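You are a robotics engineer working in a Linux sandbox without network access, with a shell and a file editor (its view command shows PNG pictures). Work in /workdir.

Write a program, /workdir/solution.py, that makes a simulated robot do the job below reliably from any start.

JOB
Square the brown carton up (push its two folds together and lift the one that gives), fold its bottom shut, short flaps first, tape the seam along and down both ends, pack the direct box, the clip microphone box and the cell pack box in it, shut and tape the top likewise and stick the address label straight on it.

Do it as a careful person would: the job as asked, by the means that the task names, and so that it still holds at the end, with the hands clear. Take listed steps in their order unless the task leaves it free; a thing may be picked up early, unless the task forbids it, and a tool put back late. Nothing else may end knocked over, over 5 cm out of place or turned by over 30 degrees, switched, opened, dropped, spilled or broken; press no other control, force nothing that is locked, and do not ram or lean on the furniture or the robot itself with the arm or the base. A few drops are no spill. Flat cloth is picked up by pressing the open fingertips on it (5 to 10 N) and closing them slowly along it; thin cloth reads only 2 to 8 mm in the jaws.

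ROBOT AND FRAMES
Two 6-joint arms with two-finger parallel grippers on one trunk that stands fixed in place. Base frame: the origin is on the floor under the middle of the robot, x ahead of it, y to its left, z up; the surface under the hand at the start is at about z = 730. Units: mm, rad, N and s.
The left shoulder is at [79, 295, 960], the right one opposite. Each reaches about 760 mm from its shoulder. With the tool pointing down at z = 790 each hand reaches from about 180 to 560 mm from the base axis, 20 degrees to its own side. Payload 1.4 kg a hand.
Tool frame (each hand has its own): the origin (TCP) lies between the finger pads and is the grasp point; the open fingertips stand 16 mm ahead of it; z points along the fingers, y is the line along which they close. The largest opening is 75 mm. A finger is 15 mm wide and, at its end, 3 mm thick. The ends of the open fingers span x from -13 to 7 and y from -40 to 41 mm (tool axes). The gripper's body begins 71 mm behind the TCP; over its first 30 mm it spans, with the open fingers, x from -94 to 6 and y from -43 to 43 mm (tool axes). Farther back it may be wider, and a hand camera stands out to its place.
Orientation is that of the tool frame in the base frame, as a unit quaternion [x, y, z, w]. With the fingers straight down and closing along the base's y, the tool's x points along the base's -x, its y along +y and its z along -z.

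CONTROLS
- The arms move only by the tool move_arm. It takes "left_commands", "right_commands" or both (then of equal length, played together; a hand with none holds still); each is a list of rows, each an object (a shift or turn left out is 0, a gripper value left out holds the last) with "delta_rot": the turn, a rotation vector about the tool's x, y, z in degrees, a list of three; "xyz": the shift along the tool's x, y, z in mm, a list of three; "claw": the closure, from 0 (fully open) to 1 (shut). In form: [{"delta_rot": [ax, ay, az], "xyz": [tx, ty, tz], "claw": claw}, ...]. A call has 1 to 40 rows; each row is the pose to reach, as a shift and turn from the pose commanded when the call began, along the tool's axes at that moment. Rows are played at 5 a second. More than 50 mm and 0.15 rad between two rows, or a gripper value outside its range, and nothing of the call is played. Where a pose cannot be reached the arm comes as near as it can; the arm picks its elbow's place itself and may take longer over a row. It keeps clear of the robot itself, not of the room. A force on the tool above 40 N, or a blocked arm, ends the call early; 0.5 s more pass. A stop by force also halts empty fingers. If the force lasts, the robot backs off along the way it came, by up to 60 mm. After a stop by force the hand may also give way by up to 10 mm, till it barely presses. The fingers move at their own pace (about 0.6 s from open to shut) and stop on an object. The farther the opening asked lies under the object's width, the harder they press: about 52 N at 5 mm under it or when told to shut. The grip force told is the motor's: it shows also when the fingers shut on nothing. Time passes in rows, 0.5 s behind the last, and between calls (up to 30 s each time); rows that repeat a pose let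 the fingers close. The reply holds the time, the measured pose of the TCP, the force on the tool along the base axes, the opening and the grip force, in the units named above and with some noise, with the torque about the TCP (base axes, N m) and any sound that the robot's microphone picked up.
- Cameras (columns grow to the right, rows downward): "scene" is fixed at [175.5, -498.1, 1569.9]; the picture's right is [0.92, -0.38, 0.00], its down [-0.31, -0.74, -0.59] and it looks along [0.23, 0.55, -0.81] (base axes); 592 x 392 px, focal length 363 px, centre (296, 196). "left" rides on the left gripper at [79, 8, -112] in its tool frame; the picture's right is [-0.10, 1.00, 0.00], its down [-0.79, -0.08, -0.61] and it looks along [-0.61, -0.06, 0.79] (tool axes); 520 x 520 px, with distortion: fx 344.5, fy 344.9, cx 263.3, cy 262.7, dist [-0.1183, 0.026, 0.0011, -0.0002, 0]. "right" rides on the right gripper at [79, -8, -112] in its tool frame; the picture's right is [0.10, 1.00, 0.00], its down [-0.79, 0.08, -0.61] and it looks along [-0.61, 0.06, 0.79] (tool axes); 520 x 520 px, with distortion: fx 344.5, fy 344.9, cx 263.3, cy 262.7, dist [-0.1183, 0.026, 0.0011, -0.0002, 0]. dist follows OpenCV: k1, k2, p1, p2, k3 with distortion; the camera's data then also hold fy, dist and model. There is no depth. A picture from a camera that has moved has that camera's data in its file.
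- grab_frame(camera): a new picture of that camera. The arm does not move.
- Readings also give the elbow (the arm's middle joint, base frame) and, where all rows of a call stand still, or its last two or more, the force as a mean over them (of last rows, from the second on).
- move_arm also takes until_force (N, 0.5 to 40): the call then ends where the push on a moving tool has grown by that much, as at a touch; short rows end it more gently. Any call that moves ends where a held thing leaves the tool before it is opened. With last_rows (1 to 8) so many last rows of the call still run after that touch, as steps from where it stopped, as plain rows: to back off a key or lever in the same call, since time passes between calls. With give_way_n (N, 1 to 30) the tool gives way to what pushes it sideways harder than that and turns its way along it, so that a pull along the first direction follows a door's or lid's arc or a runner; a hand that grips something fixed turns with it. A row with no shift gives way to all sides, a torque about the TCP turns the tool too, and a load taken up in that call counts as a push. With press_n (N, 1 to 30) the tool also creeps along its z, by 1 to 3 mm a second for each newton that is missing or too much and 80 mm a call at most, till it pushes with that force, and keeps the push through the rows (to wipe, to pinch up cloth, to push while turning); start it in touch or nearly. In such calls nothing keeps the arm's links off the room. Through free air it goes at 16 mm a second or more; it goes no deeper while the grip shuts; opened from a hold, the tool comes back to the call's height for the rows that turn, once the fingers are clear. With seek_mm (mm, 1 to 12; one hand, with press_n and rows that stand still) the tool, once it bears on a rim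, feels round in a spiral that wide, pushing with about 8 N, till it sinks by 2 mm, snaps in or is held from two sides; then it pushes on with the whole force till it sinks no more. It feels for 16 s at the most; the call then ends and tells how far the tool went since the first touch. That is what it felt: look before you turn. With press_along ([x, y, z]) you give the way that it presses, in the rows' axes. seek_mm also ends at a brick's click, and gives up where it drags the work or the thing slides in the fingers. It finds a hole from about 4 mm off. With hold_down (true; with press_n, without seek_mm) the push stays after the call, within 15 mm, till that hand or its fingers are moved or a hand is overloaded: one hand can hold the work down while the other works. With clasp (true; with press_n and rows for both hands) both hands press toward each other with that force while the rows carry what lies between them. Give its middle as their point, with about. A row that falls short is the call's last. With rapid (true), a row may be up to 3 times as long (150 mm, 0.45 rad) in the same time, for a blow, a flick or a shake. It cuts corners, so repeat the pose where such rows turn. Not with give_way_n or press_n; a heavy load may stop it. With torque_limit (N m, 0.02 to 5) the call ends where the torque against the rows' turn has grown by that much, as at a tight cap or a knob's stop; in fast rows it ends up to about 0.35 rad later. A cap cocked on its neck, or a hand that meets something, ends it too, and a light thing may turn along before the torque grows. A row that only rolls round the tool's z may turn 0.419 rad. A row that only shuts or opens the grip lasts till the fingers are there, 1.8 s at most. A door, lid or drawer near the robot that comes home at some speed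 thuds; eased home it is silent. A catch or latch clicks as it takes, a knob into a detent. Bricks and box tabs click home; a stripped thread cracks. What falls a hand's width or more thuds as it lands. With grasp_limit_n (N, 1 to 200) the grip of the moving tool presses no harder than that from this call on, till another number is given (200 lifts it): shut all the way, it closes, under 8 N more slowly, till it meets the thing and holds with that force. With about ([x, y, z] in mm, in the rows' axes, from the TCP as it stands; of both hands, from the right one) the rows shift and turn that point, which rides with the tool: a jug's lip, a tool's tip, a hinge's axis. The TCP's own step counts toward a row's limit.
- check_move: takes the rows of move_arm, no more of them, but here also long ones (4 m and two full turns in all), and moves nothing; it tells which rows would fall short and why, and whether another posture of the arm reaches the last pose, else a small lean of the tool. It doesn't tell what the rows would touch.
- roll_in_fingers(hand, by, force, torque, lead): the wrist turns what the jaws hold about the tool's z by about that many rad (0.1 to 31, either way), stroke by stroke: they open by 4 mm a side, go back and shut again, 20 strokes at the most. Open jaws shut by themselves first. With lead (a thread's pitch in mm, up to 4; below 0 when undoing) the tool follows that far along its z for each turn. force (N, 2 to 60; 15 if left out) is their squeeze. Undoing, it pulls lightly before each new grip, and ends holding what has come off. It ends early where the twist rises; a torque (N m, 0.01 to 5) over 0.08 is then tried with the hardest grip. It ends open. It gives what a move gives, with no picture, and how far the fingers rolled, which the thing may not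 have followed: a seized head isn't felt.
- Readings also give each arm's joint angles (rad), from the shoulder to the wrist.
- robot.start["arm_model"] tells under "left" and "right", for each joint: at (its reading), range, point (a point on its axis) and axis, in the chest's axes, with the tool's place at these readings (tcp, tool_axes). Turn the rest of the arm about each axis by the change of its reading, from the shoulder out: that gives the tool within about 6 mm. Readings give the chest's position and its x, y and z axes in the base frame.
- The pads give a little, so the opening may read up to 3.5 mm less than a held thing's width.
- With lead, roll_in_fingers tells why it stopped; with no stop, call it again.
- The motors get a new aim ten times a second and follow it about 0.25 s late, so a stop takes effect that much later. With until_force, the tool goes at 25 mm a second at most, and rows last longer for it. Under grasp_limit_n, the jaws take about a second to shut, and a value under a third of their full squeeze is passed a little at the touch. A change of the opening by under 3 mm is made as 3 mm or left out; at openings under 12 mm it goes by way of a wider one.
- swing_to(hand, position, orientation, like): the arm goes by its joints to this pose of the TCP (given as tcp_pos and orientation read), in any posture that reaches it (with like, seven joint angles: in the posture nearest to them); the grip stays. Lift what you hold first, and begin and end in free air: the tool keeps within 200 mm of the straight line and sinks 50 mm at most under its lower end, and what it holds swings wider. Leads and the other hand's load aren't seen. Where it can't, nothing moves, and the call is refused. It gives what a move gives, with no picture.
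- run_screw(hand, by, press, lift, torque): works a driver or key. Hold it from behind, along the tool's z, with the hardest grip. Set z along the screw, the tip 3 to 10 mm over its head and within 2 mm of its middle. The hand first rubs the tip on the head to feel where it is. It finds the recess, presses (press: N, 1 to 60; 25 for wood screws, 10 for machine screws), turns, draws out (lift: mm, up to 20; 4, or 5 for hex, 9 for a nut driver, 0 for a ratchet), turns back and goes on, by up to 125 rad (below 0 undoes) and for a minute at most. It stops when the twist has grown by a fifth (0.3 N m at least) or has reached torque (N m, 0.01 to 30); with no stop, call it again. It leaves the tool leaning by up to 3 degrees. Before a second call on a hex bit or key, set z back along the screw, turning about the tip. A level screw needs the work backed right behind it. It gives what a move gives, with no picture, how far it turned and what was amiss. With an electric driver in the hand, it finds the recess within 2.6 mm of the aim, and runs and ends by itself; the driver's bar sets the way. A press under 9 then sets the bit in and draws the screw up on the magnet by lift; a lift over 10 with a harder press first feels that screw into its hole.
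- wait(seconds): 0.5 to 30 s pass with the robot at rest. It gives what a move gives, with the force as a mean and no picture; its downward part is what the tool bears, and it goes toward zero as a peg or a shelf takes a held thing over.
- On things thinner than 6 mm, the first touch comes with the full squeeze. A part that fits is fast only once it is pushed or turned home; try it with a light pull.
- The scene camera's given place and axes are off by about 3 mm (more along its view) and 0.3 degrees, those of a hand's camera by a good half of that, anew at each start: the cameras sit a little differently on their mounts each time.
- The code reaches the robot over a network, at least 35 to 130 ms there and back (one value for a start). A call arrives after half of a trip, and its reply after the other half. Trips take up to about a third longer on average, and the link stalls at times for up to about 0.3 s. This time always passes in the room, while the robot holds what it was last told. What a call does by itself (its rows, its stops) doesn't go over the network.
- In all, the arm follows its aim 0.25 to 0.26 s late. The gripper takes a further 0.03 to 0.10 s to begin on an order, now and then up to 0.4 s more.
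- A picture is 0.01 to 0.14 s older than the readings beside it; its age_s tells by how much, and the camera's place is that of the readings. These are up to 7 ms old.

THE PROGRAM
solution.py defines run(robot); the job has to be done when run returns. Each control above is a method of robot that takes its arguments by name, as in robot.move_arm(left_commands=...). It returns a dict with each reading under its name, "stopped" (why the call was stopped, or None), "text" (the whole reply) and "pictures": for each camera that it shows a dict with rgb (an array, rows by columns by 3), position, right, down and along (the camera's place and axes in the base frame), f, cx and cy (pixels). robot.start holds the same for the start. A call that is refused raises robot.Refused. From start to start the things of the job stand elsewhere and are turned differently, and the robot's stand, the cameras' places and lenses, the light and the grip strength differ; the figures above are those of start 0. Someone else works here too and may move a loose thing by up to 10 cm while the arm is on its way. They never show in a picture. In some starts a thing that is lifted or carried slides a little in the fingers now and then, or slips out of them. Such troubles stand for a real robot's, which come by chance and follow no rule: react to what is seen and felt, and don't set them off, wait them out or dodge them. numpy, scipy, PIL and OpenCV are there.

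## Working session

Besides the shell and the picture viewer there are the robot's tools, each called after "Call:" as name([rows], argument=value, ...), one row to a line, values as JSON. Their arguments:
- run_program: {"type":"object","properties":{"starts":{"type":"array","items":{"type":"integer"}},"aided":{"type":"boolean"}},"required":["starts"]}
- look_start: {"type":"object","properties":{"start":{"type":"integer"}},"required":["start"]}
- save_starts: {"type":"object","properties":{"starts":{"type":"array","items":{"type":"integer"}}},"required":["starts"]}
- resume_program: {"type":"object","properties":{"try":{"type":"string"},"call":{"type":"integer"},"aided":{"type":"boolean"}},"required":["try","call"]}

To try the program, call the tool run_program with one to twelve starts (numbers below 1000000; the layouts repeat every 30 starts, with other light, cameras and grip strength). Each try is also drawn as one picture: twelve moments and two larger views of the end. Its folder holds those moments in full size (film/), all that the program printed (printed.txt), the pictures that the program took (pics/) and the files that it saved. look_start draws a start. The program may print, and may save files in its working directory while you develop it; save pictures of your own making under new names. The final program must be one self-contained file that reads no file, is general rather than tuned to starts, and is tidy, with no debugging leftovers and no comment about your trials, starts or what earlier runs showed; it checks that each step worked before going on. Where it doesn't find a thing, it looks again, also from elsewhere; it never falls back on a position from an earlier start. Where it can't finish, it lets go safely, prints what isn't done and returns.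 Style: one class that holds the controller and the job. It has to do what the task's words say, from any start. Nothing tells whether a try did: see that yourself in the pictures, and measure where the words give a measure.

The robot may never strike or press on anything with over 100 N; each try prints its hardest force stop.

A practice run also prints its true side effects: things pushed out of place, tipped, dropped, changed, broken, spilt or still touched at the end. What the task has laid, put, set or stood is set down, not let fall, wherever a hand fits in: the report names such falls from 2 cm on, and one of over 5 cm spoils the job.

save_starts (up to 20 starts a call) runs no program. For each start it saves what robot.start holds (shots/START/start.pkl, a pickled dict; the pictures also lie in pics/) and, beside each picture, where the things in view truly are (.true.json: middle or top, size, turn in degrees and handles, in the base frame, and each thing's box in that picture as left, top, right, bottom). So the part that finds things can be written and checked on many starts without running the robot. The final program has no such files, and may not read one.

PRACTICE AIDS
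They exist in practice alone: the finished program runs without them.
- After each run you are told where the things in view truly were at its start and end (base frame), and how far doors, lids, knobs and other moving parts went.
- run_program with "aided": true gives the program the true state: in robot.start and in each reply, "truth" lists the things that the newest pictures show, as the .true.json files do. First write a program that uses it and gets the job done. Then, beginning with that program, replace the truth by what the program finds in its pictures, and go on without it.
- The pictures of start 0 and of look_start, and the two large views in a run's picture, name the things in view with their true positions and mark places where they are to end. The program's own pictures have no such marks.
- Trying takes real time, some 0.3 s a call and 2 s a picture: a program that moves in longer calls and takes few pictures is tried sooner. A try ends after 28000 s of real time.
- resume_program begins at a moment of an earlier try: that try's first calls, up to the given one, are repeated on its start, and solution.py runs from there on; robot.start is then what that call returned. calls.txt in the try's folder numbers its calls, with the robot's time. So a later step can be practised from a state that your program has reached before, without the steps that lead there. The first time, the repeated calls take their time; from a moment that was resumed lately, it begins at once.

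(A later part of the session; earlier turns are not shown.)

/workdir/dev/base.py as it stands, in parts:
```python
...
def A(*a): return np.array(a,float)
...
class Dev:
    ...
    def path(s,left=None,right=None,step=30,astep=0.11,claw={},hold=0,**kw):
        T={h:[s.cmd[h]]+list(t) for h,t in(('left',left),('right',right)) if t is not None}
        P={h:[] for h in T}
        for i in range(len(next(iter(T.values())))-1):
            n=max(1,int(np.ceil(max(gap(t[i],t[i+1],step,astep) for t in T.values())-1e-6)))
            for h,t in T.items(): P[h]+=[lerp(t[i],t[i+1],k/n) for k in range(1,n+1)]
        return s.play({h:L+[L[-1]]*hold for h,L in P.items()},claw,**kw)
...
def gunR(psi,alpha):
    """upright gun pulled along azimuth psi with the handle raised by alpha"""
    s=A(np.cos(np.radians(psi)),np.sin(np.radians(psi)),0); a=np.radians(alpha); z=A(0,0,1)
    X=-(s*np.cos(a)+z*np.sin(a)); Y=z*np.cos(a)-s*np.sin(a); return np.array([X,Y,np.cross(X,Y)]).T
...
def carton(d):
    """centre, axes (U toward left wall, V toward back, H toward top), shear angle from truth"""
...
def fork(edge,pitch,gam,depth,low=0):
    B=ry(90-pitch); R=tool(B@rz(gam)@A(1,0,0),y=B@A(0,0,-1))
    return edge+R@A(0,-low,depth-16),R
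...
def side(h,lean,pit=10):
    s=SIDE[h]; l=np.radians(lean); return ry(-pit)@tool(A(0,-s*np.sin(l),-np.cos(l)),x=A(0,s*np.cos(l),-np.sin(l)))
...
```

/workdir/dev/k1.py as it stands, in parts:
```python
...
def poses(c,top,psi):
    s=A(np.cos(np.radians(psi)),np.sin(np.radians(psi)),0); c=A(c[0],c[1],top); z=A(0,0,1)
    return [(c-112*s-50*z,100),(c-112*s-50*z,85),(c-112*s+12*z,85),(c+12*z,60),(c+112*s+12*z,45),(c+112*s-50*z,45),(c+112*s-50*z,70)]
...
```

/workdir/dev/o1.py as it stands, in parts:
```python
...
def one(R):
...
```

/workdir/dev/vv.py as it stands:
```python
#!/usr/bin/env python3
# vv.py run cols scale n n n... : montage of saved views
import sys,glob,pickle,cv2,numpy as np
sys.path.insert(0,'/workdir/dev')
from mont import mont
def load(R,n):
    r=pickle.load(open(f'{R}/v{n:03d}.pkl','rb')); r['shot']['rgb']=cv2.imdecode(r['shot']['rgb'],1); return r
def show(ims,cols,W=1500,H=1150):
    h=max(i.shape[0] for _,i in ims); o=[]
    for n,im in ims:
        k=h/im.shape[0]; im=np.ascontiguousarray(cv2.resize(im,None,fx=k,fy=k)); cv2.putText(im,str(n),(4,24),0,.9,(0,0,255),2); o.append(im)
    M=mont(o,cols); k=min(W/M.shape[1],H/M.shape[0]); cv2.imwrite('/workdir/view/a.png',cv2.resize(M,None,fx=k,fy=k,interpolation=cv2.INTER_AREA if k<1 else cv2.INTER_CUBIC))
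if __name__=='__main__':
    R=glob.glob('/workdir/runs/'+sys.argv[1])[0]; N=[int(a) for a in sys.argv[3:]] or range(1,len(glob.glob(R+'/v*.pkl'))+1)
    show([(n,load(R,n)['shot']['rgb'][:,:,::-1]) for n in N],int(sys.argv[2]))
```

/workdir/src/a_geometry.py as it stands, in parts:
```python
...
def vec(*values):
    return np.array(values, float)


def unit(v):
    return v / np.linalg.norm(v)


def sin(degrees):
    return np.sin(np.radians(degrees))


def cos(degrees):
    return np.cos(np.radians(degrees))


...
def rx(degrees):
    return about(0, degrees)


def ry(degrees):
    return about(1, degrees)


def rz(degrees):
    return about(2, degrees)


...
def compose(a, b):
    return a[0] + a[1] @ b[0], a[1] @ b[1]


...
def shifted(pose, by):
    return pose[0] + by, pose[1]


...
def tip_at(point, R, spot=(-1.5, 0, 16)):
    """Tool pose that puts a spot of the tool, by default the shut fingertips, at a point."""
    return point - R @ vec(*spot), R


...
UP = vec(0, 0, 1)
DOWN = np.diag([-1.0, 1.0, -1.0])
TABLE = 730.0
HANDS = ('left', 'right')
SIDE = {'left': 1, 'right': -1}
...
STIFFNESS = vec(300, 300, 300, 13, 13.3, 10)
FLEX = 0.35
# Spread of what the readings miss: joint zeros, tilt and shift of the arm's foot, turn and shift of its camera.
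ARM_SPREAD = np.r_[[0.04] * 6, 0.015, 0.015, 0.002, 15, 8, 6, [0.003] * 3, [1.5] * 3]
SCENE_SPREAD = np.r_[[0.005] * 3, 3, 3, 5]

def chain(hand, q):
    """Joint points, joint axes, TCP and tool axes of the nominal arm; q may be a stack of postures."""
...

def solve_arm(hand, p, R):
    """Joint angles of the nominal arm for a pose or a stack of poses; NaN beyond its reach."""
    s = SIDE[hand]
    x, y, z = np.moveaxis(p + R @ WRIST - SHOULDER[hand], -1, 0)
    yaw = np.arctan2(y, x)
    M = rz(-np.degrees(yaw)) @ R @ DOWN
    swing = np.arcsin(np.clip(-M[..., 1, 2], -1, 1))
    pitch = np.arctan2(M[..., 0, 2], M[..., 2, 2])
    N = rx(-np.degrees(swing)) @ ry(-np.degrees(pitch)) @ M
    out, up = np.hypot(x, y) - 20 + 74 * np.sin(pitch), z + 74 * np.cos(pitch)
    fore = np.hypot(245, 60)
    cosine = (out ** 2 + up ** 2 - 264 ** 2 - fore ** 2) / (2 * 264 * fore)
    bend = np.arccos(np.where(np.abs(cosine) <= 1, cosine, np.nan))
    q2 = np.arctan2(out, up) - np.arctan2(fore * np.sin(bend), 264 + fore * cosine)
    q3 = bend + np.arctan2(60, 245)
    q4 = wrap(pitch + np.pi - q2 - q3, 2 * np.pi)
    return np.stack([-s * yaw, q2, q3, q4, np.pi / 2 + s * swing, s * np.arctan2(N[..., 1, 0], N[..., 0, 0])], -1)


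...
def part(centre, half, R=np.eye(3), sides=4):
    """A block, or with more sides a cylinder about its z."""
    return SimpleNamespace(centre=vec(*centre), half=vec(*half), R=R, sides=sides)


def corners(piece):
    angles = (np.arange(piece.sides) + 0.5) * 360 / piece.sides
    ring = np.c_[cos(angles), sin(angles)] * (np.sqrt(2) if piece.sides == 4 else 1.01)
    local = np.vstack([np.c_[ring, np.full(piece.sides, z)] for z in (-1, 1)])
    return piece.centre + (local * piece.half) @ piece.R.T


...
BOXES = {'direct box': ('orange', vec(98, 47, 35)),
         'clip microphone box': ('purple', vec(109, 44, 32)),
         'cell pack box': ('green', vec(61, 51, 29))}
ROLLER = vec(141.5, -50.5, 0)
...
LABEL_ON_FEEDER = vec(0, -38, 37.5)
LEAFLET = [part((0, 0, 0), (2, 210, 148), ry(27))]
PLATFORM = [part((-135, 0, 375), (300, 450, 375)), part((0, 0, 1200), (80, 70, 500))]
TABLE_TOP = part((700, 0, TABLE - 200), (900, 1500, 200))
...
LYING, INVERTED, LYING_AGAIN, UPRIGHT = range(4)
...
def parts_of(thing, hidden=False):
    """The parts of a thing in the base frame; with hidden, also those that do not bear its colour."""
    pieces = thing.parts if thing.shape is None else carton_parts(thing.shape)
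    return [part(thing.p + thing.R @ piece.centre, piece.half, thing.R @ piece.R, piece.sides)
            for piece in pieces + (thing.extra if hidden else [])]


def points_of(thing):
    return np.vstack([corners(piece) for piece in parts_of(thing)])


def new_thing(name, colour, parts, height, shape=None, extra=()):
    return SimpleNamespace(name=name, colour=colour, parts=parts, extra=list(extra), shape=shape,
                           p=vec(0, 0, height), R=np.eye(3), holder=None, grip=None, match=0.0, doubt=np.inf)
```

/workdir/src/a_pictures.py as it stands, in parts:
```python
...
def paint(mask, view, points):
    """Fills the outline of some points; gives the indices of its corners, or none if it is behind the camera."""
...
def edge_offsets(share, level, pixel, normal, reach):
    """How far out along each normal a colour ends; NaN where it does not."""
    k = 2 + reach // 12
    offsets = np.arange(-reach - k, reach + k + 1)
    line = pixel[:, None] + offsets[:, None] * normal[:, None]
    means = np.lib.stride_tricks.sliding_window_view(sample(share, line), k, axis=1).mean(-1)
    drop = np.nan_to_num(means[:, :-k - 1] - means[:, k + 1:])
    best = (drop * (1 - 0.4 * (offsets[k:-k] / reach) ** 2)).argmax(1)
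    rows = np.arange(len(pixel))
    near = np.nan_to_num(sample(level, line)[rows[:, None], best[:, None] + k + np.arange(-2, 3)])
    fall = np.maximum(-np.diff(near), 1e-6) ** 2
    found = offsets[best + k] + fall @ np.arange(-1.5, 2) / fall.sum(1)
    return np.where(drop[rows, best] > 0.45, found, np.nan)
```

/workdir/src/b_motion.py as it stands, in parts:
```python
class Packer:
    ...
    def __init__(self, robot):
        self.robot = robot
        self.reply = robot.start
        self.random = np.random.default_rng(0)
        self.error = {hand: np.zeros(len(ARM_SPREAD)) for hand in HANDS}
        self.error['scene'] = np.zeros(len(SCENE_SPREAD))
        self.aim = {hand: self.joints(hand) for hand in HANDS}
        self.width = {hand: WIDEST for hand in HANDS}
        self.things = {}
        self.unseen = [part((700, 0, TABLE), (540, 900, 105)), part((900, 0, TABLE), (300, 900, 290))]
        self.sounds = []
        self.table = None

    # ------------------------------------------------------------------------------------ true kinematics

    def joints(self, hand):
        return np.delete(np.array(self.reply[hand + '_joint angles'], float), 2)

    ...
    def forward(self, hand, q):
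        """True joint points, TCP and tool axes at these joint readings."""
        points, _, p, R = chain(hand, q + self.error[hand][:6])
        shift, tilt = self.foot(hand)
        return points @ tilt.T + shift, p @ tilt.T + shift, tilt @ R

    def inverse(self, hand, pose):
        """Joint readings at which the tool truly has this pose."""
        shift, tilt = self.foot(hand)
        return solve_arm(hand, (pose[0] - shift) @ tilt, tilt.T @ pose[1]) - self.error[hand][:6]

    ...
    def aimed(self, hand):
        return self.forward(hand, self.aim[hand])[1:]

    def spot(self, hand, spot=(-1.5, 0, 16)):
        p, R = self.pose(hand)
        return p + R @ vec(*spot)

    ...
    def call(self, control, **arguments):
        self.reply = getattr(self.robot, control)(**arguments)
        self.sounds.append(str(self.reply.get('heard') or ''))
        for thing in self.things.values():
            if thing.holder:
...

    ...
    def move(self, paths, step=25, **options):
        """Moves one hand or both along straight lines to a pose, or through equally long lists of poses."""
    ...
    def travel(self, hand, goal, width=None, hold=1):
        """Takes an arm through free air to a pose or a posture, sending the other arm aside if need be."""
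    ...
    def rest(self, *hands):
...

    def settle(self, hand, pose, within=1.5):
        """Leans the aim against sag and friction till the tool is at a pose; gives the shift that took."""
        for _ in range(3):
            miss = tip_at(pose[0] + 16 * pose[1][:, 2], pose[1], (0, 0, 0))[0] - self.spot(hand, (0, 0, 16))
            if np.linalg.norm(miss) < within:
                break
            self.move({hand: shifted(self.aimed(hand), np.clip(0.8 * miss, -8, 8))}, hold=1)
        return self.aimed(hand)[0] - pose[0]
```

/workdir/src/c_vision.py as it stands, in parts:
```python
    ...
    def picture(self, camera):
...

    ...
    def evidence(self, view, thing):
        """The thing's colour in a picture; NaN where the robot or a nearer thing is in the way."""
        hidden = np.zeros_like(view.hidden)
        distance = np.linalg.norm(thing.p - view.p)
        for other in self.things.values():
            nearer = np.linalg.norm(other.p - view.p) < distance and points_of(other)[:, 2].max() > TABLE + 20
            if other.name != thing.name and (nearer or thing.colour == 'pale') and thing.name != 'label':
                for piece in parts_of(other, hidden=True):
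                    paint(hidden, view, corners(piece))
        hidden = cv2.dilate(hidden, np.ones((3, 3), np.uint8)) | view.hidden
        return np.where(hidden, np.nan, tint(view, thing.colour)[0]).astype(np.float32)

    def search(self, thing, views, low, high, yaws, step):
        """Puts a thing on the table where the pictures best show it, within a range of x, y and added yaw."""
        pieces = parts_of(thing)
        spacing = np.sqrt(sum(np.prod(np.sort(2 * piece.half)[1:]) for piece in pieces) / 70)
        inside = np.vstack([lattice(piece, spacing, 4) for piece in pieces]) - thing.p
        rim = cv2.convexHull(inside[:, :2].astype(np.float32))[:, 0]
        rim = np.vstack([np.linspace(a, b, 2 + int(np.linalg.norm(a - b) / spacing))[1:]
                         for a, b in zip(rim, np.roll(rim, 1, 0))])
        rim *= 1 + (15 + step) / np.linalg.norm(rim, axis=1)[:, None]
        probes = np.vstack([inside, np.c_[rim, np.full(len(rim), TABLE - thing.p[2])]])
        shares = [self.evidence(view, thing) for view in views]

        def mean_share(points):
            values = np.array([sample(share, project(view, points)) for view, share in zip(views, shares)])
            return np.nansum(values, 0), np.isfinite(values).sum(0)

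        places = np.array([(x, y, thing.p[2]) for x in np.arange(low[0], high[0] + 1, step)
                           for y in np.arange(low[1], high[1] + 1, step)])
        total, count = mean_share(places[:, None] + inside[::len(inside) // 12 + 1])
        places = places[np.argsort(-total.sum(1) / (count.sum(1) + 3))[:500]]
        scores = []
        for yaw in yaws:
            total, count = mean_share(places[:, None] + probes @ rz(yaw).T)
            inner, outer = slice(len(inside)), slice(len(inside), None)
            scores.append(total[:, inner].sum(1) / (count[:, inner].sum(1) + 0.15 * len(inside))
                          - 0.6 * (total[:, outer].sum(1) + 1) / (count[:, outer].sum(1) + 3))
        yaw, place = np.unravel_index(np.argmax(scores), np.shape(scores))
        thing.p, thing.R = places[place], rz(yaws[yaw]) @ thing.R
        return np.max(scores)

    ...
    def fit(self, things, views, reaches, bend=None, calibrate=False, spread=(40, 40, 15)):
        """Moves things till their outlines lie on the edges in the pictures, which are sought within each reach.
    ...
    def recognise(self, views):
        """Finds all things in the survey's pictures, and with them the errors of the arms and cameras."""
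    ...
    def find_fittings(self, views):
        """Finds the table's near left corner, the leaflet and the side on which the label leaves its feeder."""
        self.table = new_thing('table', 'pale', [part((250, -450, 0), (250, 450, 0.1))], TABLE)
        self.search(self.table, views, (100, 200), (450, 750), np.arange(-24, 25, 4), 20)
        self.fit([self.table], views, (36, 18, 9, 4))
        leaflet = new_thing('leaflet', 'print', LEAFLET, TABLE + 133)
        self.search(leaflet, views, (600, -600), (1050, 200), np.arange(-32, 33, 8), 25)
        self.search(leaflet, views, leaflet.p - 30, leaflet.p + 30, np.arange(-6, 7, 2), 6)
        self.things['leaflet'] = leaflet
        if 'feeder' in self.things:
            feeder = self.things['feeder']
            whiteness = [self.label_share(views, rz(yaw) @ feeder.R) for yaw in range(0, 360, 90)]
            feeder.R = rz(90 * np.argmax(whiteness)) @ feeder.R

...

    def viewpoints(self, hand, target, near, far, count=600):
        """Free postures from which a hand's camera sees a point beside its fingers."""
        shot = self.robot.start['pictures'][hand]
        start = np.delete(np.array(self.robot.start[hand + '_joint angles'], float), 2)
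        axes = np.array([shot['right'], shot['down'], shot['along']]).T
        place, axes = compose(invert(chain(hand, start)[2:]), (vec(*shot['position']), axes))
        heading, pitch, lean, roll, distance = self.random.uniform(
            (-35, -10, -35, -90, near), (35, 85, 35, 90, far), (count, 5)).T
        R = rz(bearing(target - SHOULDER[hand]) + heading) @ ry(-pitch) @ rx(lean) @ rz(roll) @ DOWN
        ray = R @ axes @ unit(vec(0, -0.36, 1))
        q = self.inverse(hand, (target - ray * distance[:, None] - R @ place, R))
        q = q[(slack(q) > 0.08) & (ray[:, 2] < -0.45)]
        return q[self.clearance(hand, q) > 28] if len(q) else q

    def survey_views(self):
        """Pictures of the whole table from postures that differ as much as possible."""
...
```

```bash
cd /workdir
python3 - <<'EOF'
import re
s=open('src/a_geometry.py').read()
s=s.replace("""FLEX = 0.35
""","""BENDING = vec(0, 1.3, 1.6, 3.7, 3.9, 6) / 1000
FLEX = 0.35
""").replace("""ARM_SPREAD = np.r_[[0.04] * 6, 0.015, 0.015, 0.002, 15, 8, 6, [0.003] * 3, [1.5] * 3]""","""ARM_SPREAD = np.r_[0.01, 0.01, 0.015, 0.05, 0.03, 0.03, 0.004, 0.01, 0.001, 14, 4, 4, [0.002] * 3, 1.2, 1.2, 2]""")
s=s.replace("SCENE_SPREAD = np.r_[[0.005] * 3, 3, 3, 5]","SCENE_SPREAD = np.r_[[0.004] * 3, 2, 2, 3]")
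s=s.replace('''def solve_arm(''','''def sag(hand, q):
    """How far the arm's own weight bends it at each joint, beyond what the motors read."""
    points, axes, p, R = chain(hand, q)
    masses = ((points[..., 2, :], 6, 2), (points[..., 3, :], 7, 3), (points[..., 4, :], 4, 5),
              (p + R @ vec(-5, 0, -72), 9, 6))
    lever = sum((centre[..., None, :] - points) * (weight * (np.arange(6) < joints))[:, None]
                for centre, weight, joints in masses) / 1000
    return BENDING * (axes[..., 1] * lever[..., 0] - axes[..., 0] * lever[..., 1])


def solve_arm(''')
s=s.replace("LEAFLET = [part((0, 0, 0), (2, 210, 148), ry(27))]","LEAFLET = [part((0, 0, 0), (2, 210, 148), ry(27))]\nLEAFLET_STAND = [part((20, 0, -8), (20, 228, 148), ry(27))]")
open('src/a_geometry.py','w').write(s)
s=open('src/b_motion.py').read()
s=s.replace("chain(hand, q + self.error[hand][:6])","chain(hand, q + self.error[hand][:6] + sag(hand, q))")
s=s.replace("        return solve_arm(hand, (pose[0] - shift) @ tilt, tilt.T @ pose[1]) - self.error[hand][:6]","        q = solve_arm(hand, (pose[0] - shift) @ tilt, tilt.T @ pose[1]) - self.error[hand][:6]\n        return q - sag(hand, q)")
s=s.replace("""        self.table = None
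""","""        self.table = None
        self.turns = LYING
        self.stations = {}
        self.gun_home = None
        self.packed = []
""")
s=s.replace("tip_at(pose[0] + 16 * pose[1][:, 2], pose[1], (0, 0, 0))[0] - self.spot","pose[0] + 16 * pose[1][:, 2] - self.spot")
s+='''
    def feel(self, hand, direction, spot, limit):
        """Creeps along a direction till a spot of the tool stops following; gives that spot's place."""
        places = [self.spot(hand, spot)]
        for _ in range(int(limit / 2)):
            self.move({hand: shifted(self.aimed(hand), 2 * direction)}, hold=1)
            places.append(self.spot(hand, spot))
            if len(places) > 3 and (places[-1] - places[-3]) @ direction < 1.6:
                return places[-2]
        raise RuntimeError(f'the {hand} hand feels nothing where it should')

    def dwell(self, seconds):
        self.call('wait', seconds=seconds)

    def heard(self, sound, since):
        return any(sound in heard for heard in self.sounds[since:])
'''
open('src/b_motion.py','w').write(s)
s=open('src/a_pictures.py').read()
s=s.replace("fall @ np.arange(-1.5, 2) / fall.sum(1)","fall @ np.arange(-1.5, 2) / fall.sum(1) + 0.4")
open('src/a_pictures.py','w').write(s)
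s=open('src/c_vision.py').read()
a=s.index("        rim = cv2.convexHull(inside"); b=s.index("        probes =")
s=s[:a]+'''        hull = cv2.convexHull(inside[:, :2].astype(np.float32))[:, 0]
        rim = np.vstack([np.linspace(a, b, 2 + int(np.linalg.norm(a - b) / spacing))[1:]
                         + unit(b - a)[::-1] * (1, -1) * (10 + step) for a, b in zip(hull, np.roll(hull, -1, 0))])
'''+s[b:]
a=s.index("        for other in self.things.values():\n            nearer"); b=s.index("        hidden = cv2.dilate(hidden, np.ones((3")
s=s[:a]+'''        for other in self.things.values():
            for piece in parts_of(other, hidden=True) if other.name != thing.name else []:
                points = corners(piece)
                nearer = np.linalg.norm(piece.centre - view.p) < distance and points[:, 2].max() > thing.p[2]
                if nearer or thing.name == 'table':
                    paint(hidden, view, points)
'''+s[b:]
s=s.replace("new_thing('leaflet', 'print', LEAFLET, TABLE + 133)","new_thing('leaflet', 'print', LEAFLET, TABLE + 133, extra=LEAFLET_STAND)")
a=s.index("        self.table = new_thing("); b=s.index("        leaflet = new_thing")
tb=s[a:b]; s=s[:a]+s[b:]
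s=s.replace("        self.things['leaflet'] = leaflet\n","        self.things['leaflet'] = leaflet\n"+tb+"        self.unseen = [part(self.table.p + self.table.R @ vec(780, 0, 0), (100, 1500, 900), self.table.R)]\n")
s+='''
    def survey(self):
        """Looks the table over, once more if a thing is missing."""
        views = []
        for _ in range(2):
            views += self.survey_views()
            self.recognise(views)
            missing = [name for name in ('carton', 'gun', 'feeder', *BOXES)
                       if name not in self.things or self.things[name].match < 0.35]
            if not missing:
                return
        raise RuntimeError('not found: ' + ', '.join(missing))

    def cameras_on(self, thing):
        """The cameras that have a thing before them."""
        cameras = ['scene']
        for hand in HANDS:
            place, axes = compose(self.pose(hand), self.mount(hand))
            local = (points_of(thing) - place) @ axes
            if ((np.abs(local[:, :2]).max(1) < 0.75 * local[:, 2]) & (local[:, 1] < 0.25 * local[:, 2])).mean() > 0.2:
                cameras.append(hand)
        return cameras

    def place(self, thing, views, bend=None, around=130):
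        """Fits a thing where it was or, failing that, around there; leaves it as it was if it isn't seen well."""
        old = copy.copy(thing)
        self.fit([thing], views, (18, 9, 4), bend)
        if thing.match < 0.6:
            near = copy.copy(thing)
            vars(thing).update(vars(old))
            yaws = np.arange(-40, 41, 8) if around < 200 and thing.name not in BOXES else np.arange(-90, 90, 12)
            self.search(thing, views, old.p - around, old.p + around, yaws, 9)
            self.fit([thing], views, (18, 9, 4), bend)
            if thing.match < near.match + 0.1:
                vars(thing).update(vars(near))
        if thing.match > 0.42 and thing.doubt < 3.5:
            return True
        vars(thing).update(vars(old))
        return False

    def glance(self, name, bend=None):
        """Looks for a thing without moving; tells whether it was seen."""
        thing = self.things[name]
        return self.place(thing, [self.picture(camera) for camera in self.cameras_on(thing)], bend)

    def close_view(self, hand, target):
        """A picture of a point by a hand's camera, from the nearest posture that has it in view; or none."""
        q = self.viewpoints(hand, target, 230, 420)
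        if not len(q) or self.load(hand):
            return []
        self.travel(hand, q[np.linalg.norm(q - self.aim[hand], axis=1).argmin()], hold=3)
        return [self.picture(hand)]

    def views_around(self, target):
        """Pictures of a point by both hands, and by the scene camera with the arms out of the way."""
        views = []
        for hand in HANDS:
            views += self.close_view(hand, target)
            self.rest(hand)
        return views + [self.picture('scene')]

    def look(self, name, bend=None):
        """Finds where a thing is now, from other places and farther around if a glance won't do."""
        thing = self.things[name]
        if self.glance(name, bend):
            return thing
        for around in (130, 400):
            if self.place(thing, self.views_around(thing.p), bend, around):
                return thing
        raise RuntimeError(f'the {name} is not to be seen')

    def review(self):
        """Checks in a picture of the scene whether things have been moved."""
        views = [self.picture('scene')]
        for name, thing in self.things.items():
            if name not in ('leaflet', *self.packed) and not thing.holder:
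                old = copy.copy(thing)
                if self.place(thing, views) and np.abs(points_of(thing) - points_of(old)).max() < 8:
                    vars(thing).update(vars(old))

    def approach(self, name, poses, width, bend=None):
        """Takes the hands to poses by a thing, and again if it then shows that the thing has been moved."""
        for _ in range(4):
            before = points_of(self.things[name])
            for hand, pose in poses().items():
                self.travel(hand, pose, width.get(hand), hold=2)
            if not self.glance(name, bend) or np.abs(points_of(self.things[name]) - before).mean() < 6:
                return
        raise RuntimeError(f'the {name} does not stay in its place')
'''
a=s.index("        shot = self.robot.start['pictures'][hand]"); b=s.index("        heading, pitch")
body=s[a:b]; s=s[:a]+"        place, axes = self.mount(hand)\n"+s[b:]
s=s.replace("    def viewpoints(",'''    def mount(self, hand):
        """Pose of a hand's camera in its tool frame."""
'''+body.replace("place, axes = compose","return compose").replace("self.robot.start","self.start")+"\n    def viewpoints(")
open('src/c_vision.py','w').write(s)
s=open('src/b_motion.py').read()
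s=s.replace("        self.reply = robot.start\n","        self.start = self.reply = robot.start\n")
open('src/b_motion.py','w').write(s)
EOF
cat > src/a_poses.py <<'EOF'


# ------------------------------------------------------------------------------------------- tool poses
# c is the carton's middle and Y its heading: x away from the robot, y along the seams to the left.

FOLD_SPOT = {'left': (0, -3, 16), 'right': (0, -30, 16)}
FOLD_LEAN = {'left': -33, 'right': 30}
FOLD_WIDTH = {'left': 0, 'right': 60}
STANDING = {INVERTED: TABLE + 121, UPRIGHT: TABLE + 53}
# Tool poses on the gun's handle: the one reaches it as it lies, the other one works with it.
GUN_CARRY = vec(-72, -18.5, -2), DOWN
GUN_WORK = vec(-42, -18.5, -2), rz(180) @ DOWN
# Where each box goes in the carton, how far from its middle it is gripped, and how the hand leans there.
PACKING = {'direct box': ((-7, -3), 22, 0), 'clip microphone box': ((18, -37), 36, -8),
           'cell pack box': ((16, 60), -12, -9)}


def level(point, height):
    return vec(point[0], point[1], height)


def at_fold(hand, c, Y, out, height):
    """A leaning fingertip beside a fold of the flat carton."""
    point = level(c, TABLE + height) + Y @ vec(0, SIDE[hand] * (174 + out), 0)
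    return tip_at(point, Y @ rx(FOLD_LEAN[hand]) @ DOWN, FOLD_SPOT[hand])


def in_notch(foot, Y, shear, up=0):
    """The right pad's corner in the notch on top of the wall that stands on foot, and that corner's place."""
    point = foot + Y @ vec(0, -140 * cos(shear) - 2, 140 * sin(shear) + up)
    return tip_at(point, Y @ rx(np.interp(shear, (100, 130), (30, 12))) @ DOWN, FOLD_SPOT['right']), point


def at_fork(c, Y, tipped, pitch, depth, low=0):
    """The right fingers around the upper near flap of the tube, whose edge is depth inside and low under them."""
    R = Y @ ry(90 - pitch) @ rz(20) @ np.array([[0.0, 0, 1], [1, 0, 0], [0, 1, 0]]) @ rz(180)
    return c + Y @ ry(tipped) @ vec(-121, 0, 72) + R @ vec(0, -low, depth - 16), R


def astride(hand, point, Y, pitch, lean, out):
    """An open hand whose lower pad faces an end wall, level with a point of the carton's middle plane."""
    s = SIDE[hand]
    return tip_at(point + Y @ vec(0, s * (104 + out), 0), Y @ ry(-pitch) @ rx(-s * lean) @ DOWN, (-1.5, s * 37.5, 16))


def sideways(hand, lean, pitch):
    """Tool axes of a hand that reaches in from its own side with the camera on top."""
    return ry(-pitch) @ rx(-SIDE[hand] * lean) @ rz(-90 * SIDE[hand]) @ DOWN


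def on_short_flap(hand, c, Y, angle, radius=56, out=0):
    """Tool pose, point of touch and way of the push for shut fingers that fold a short flap in."""
    s = SIDE[hand]
    normal = Y @ vec(0, s * cos(angle), sin(angle))
    point = c + Y @ vec(0, s * (102 - radius * sin(angle)), 47 + radius * cos(angle)) + (2 + out) * normal
    R = Y @ sideways(hand, np.interp(angle, (0, 90, 135, 160), (52, 45, 36, 25)), 10)
    return tip_at(point, R, (np.interp(angle, (35, 60), (-9, 6)), 0, 16)), point, -normal


def inside_short_flap(hand, c, Y, angle, radius=55, out=0):
    """The same for the outer pad of a hand that bends a short flap outward."""
    s = SIDE[hand]
    normal = Y @ vec(0, s * cos(angle), -sin(angle))
    point = c + Y @ vec(0, s * (102 + radius * sin(angle)), 47 + radius * cos(angle)) - (2 + out) * normal
    R = Y @ ry(-10) @ rx(-s * np.interp(angle, (0, 70), (8, 45))) @ DOWN
    return tip_at(point, R, (-1.5, -s * 25, 16)), point, normal


def on_long_flap(hand, c, Y, angle, radius=56, out=0):
    """The same for a long flap: the left hand has the far one, the right hand the near one."""
    s = SIDE[hand]
    normal = Y @ vec(s * cos(angle), 0, sin(angle))
    point = (c + Y @ vec(s * (72 - radius * sin(angle)), 4 * s, 51 + radius * cos(angle))
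             + (2 + out + 5 * cos(angle)) * normal)
    return tip_at(point, Y @ sideways(hand, 52, 8), (6 * sin(angle), 0, 16)), point, -normal


def on_both_flaps(c, Y, angle, up=0):
    """Tool pose, point of touch and opening for the left hand with a finger on each long flap."""
    point = c + Y @ vec(0, 80, 51 + 52 * cos(angle) + 2 * sin(angle) + up)
    return tip_at(point, Y @ sideways('left', 45, 0), (6, 0, 16)), point, 2 * (72 - 52 * sin(angle))


def over_the_gun(c, Y, up):
    """The left fingertips on the shut flaps, reaching over the gun at the carton's left end."""
    return tip_at(c + Y @ vec(10, -45, 54 + up), Y @ rz(-55) @ ry(-45) @ rz(45) @ DOWN)


def gun_at(c, Y, place, raised):
    """Pose of the gun with its roller at a place, counted from the middle of the carton's top."""
    R = Y @ rz(-90) @ rx(90) @ rz(-raised)
    return c + Y @ (place + 54 * UP) - R @ ROLLER, R


def box_grip(thing, yaw, pitch, offset, depth):
    """Tool pose in a box's frame, and the box's width between the pads."""
    half = thing.parts[0].half
    point = rz(yaw) @ vec(-offset, 0, half[2] - depth)
    return tip_at(point, rz(yaw) @ ry(-pitch) @ DOWN), 2 * half[1 if yaw % 180 == 0 else 0]


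def label_axes(pitch, skew, flip):
    """Axes of a tool that pinches a level label which stretches along -y from it."""
    return rx(-pitch) @ DOWN @ ry(skew) @ rz(180 * flip)


def flat_pushes():
    """Pushes on the flat carton's edges: the point, the way of the push, and how the carton moves in thirds."""
    pushes = []
    for way, (across, along) in zip((0, 90, 180, 270), ((121, 171), (171, 121)) * 2):
        for lever, length in itertools.product(np.linspace(46 - along, along - 46, 7), (18, 40, 75, 130)):
            bend = -lever / 111 ** 2 + 1e-9
            angles = bend * length * np.arange(4) / 3
            if abs(angles[-1]) < 0.8:
                track = np.c_[np.sin(angles), 1 - np.cos(angles), 0 * angles] / bend @ rz(way).T
                pushes.append((rz(way) @ vec(-across, lever, 0), way, track, np.degrees(angles)))
    return [np.array(column) for column in zip(*pushes)]
EOF
python3 - <<'EOF'
import sys; sys.path.insert(0,'/workdir/dev')
import base as B
from off import *
print(abs(at_fork(vec(0,0,0),np.eye(3),0,58,28,5)[1]-B.fork(B.A(-121,0,72),58,20,28,5)[1]).max(), [abs(sideways(h,52,8)-B.side(h,52,8)).max() for h in HANDS], abs(gun_at(vec(0,0,0),rz(5),vec(0,0,0),70)[1]-B.gunR(95,70)).max())
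print(B.fork(B.A(-121,0,72),90,0,28,5)[1],B.gunR(90,0))
EOF
export OMP_NUM_THREADS=1 OPENBLAS_NUM_THREADS=1; python3 dev/o1.py '068_*' -
```

```text
2.220446049250313e-16 [np.float64(5.551115123125783e-17), np.float64(5.551115123125783e-17)] 6.591949208711867e-17
[[ 0.  0.  1.]
 [-1.  0.  0.]
 [ 0. -1.  0.]] [[-0.  0. -1.]
 [-1.  0.  0.]
 [-0.  1.  0.]]
 0 12s C[-6.7 1.7]-.2/.93 gu[-7 4]-0/.7 fe[-6 -6]-4/.5 le[-42 -1]-1/.0 di[-6 3]0/.9 cl[-6 4]-0/1.0 ce[-7 2]-1/1.0 T[237 493]0/.5
  l dq[.5 -.5 .3 1.3 1.7 1.9] b[-0 -.4 -0 ][3.5 2.2 -1.6] c[-0  .1 0 ][.9 .9 -3.7]
  r dq[.6 0 -.8 -3.3 1.4 3.1] b[0 -0 0][-2.4 -.3  1.5] c[-.1 .1 .1][1.1 -.3 -4 ]
 2 12s C[-.6 .8].2/.92 gu[-0 3]-0/.8 fe[5 -2]1/.7 le[-39 17]-1/.0 di[-1 2]0/1.0 cl[-1 2]1/.9 ce[0 1]0/1.0 T[248 345]-0/.6
  l dq[.3 -1.1 -.8 -2.4 .8 .9] b[0  .2 -0 ][-12.1  2.2 -3.2] c[0 .1 0 ][2.1 -1.1 .4]
  r dq[-.4 -0  .2 -.9 -2 -1.3] b[-.2 -.6 -0 ][2.8 -.6 -.6] c[-0 -0 0][-.4 .3 -3.4]
 12 12s C[-1.8 -2.4]-.2/.88 gu[-3 -3]-0/.8 fe[5 -4]1/.6 le[-43  7]-2/.0 di[-2 -0]-0/1.0 cl[-2 -1]-1/1.0 ce[-3 -3]-0/1.0 T[195 392]0/.6
  l dq[.5 0 -.9 -2.5 -.1 2.8] b[.2 -.6 -0 ][-12.5  4.3 -1.3] c[0 0 0][-.1 -.5 -2.7]
  r dq[-.3 -.1 -0  1.2 .2 2.5] b[.2 -.2 -0 ][6.1 -1.9 1 ] c[-0  .1 .1][1.1 .8 -.6]
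 22 13s C[-3.6 .2].2/.93 gu[-4 1]0/.9 fe[-5 -20]-35/.2 le[-55 -28]0/.0 di[-5 1]0/.9 cl[-4 0]0/.9 ce[-4 1]0/.9 T[389 290]0/.4
  l dq[-.1 -.2 -0 -6.8 1.4 .7] b[.1 -.3 0 ][-29.6 -.8  3 ] c[-0  .1 0 ][1.6 .1 -1 ]
  r dq[-.3 -.3 .7 1.9 -1  .1] b[-0 -1 -0][11.4 -1.3 -3.2] c[-.2 -0  0 ][-1.3 2.2 .4]
```

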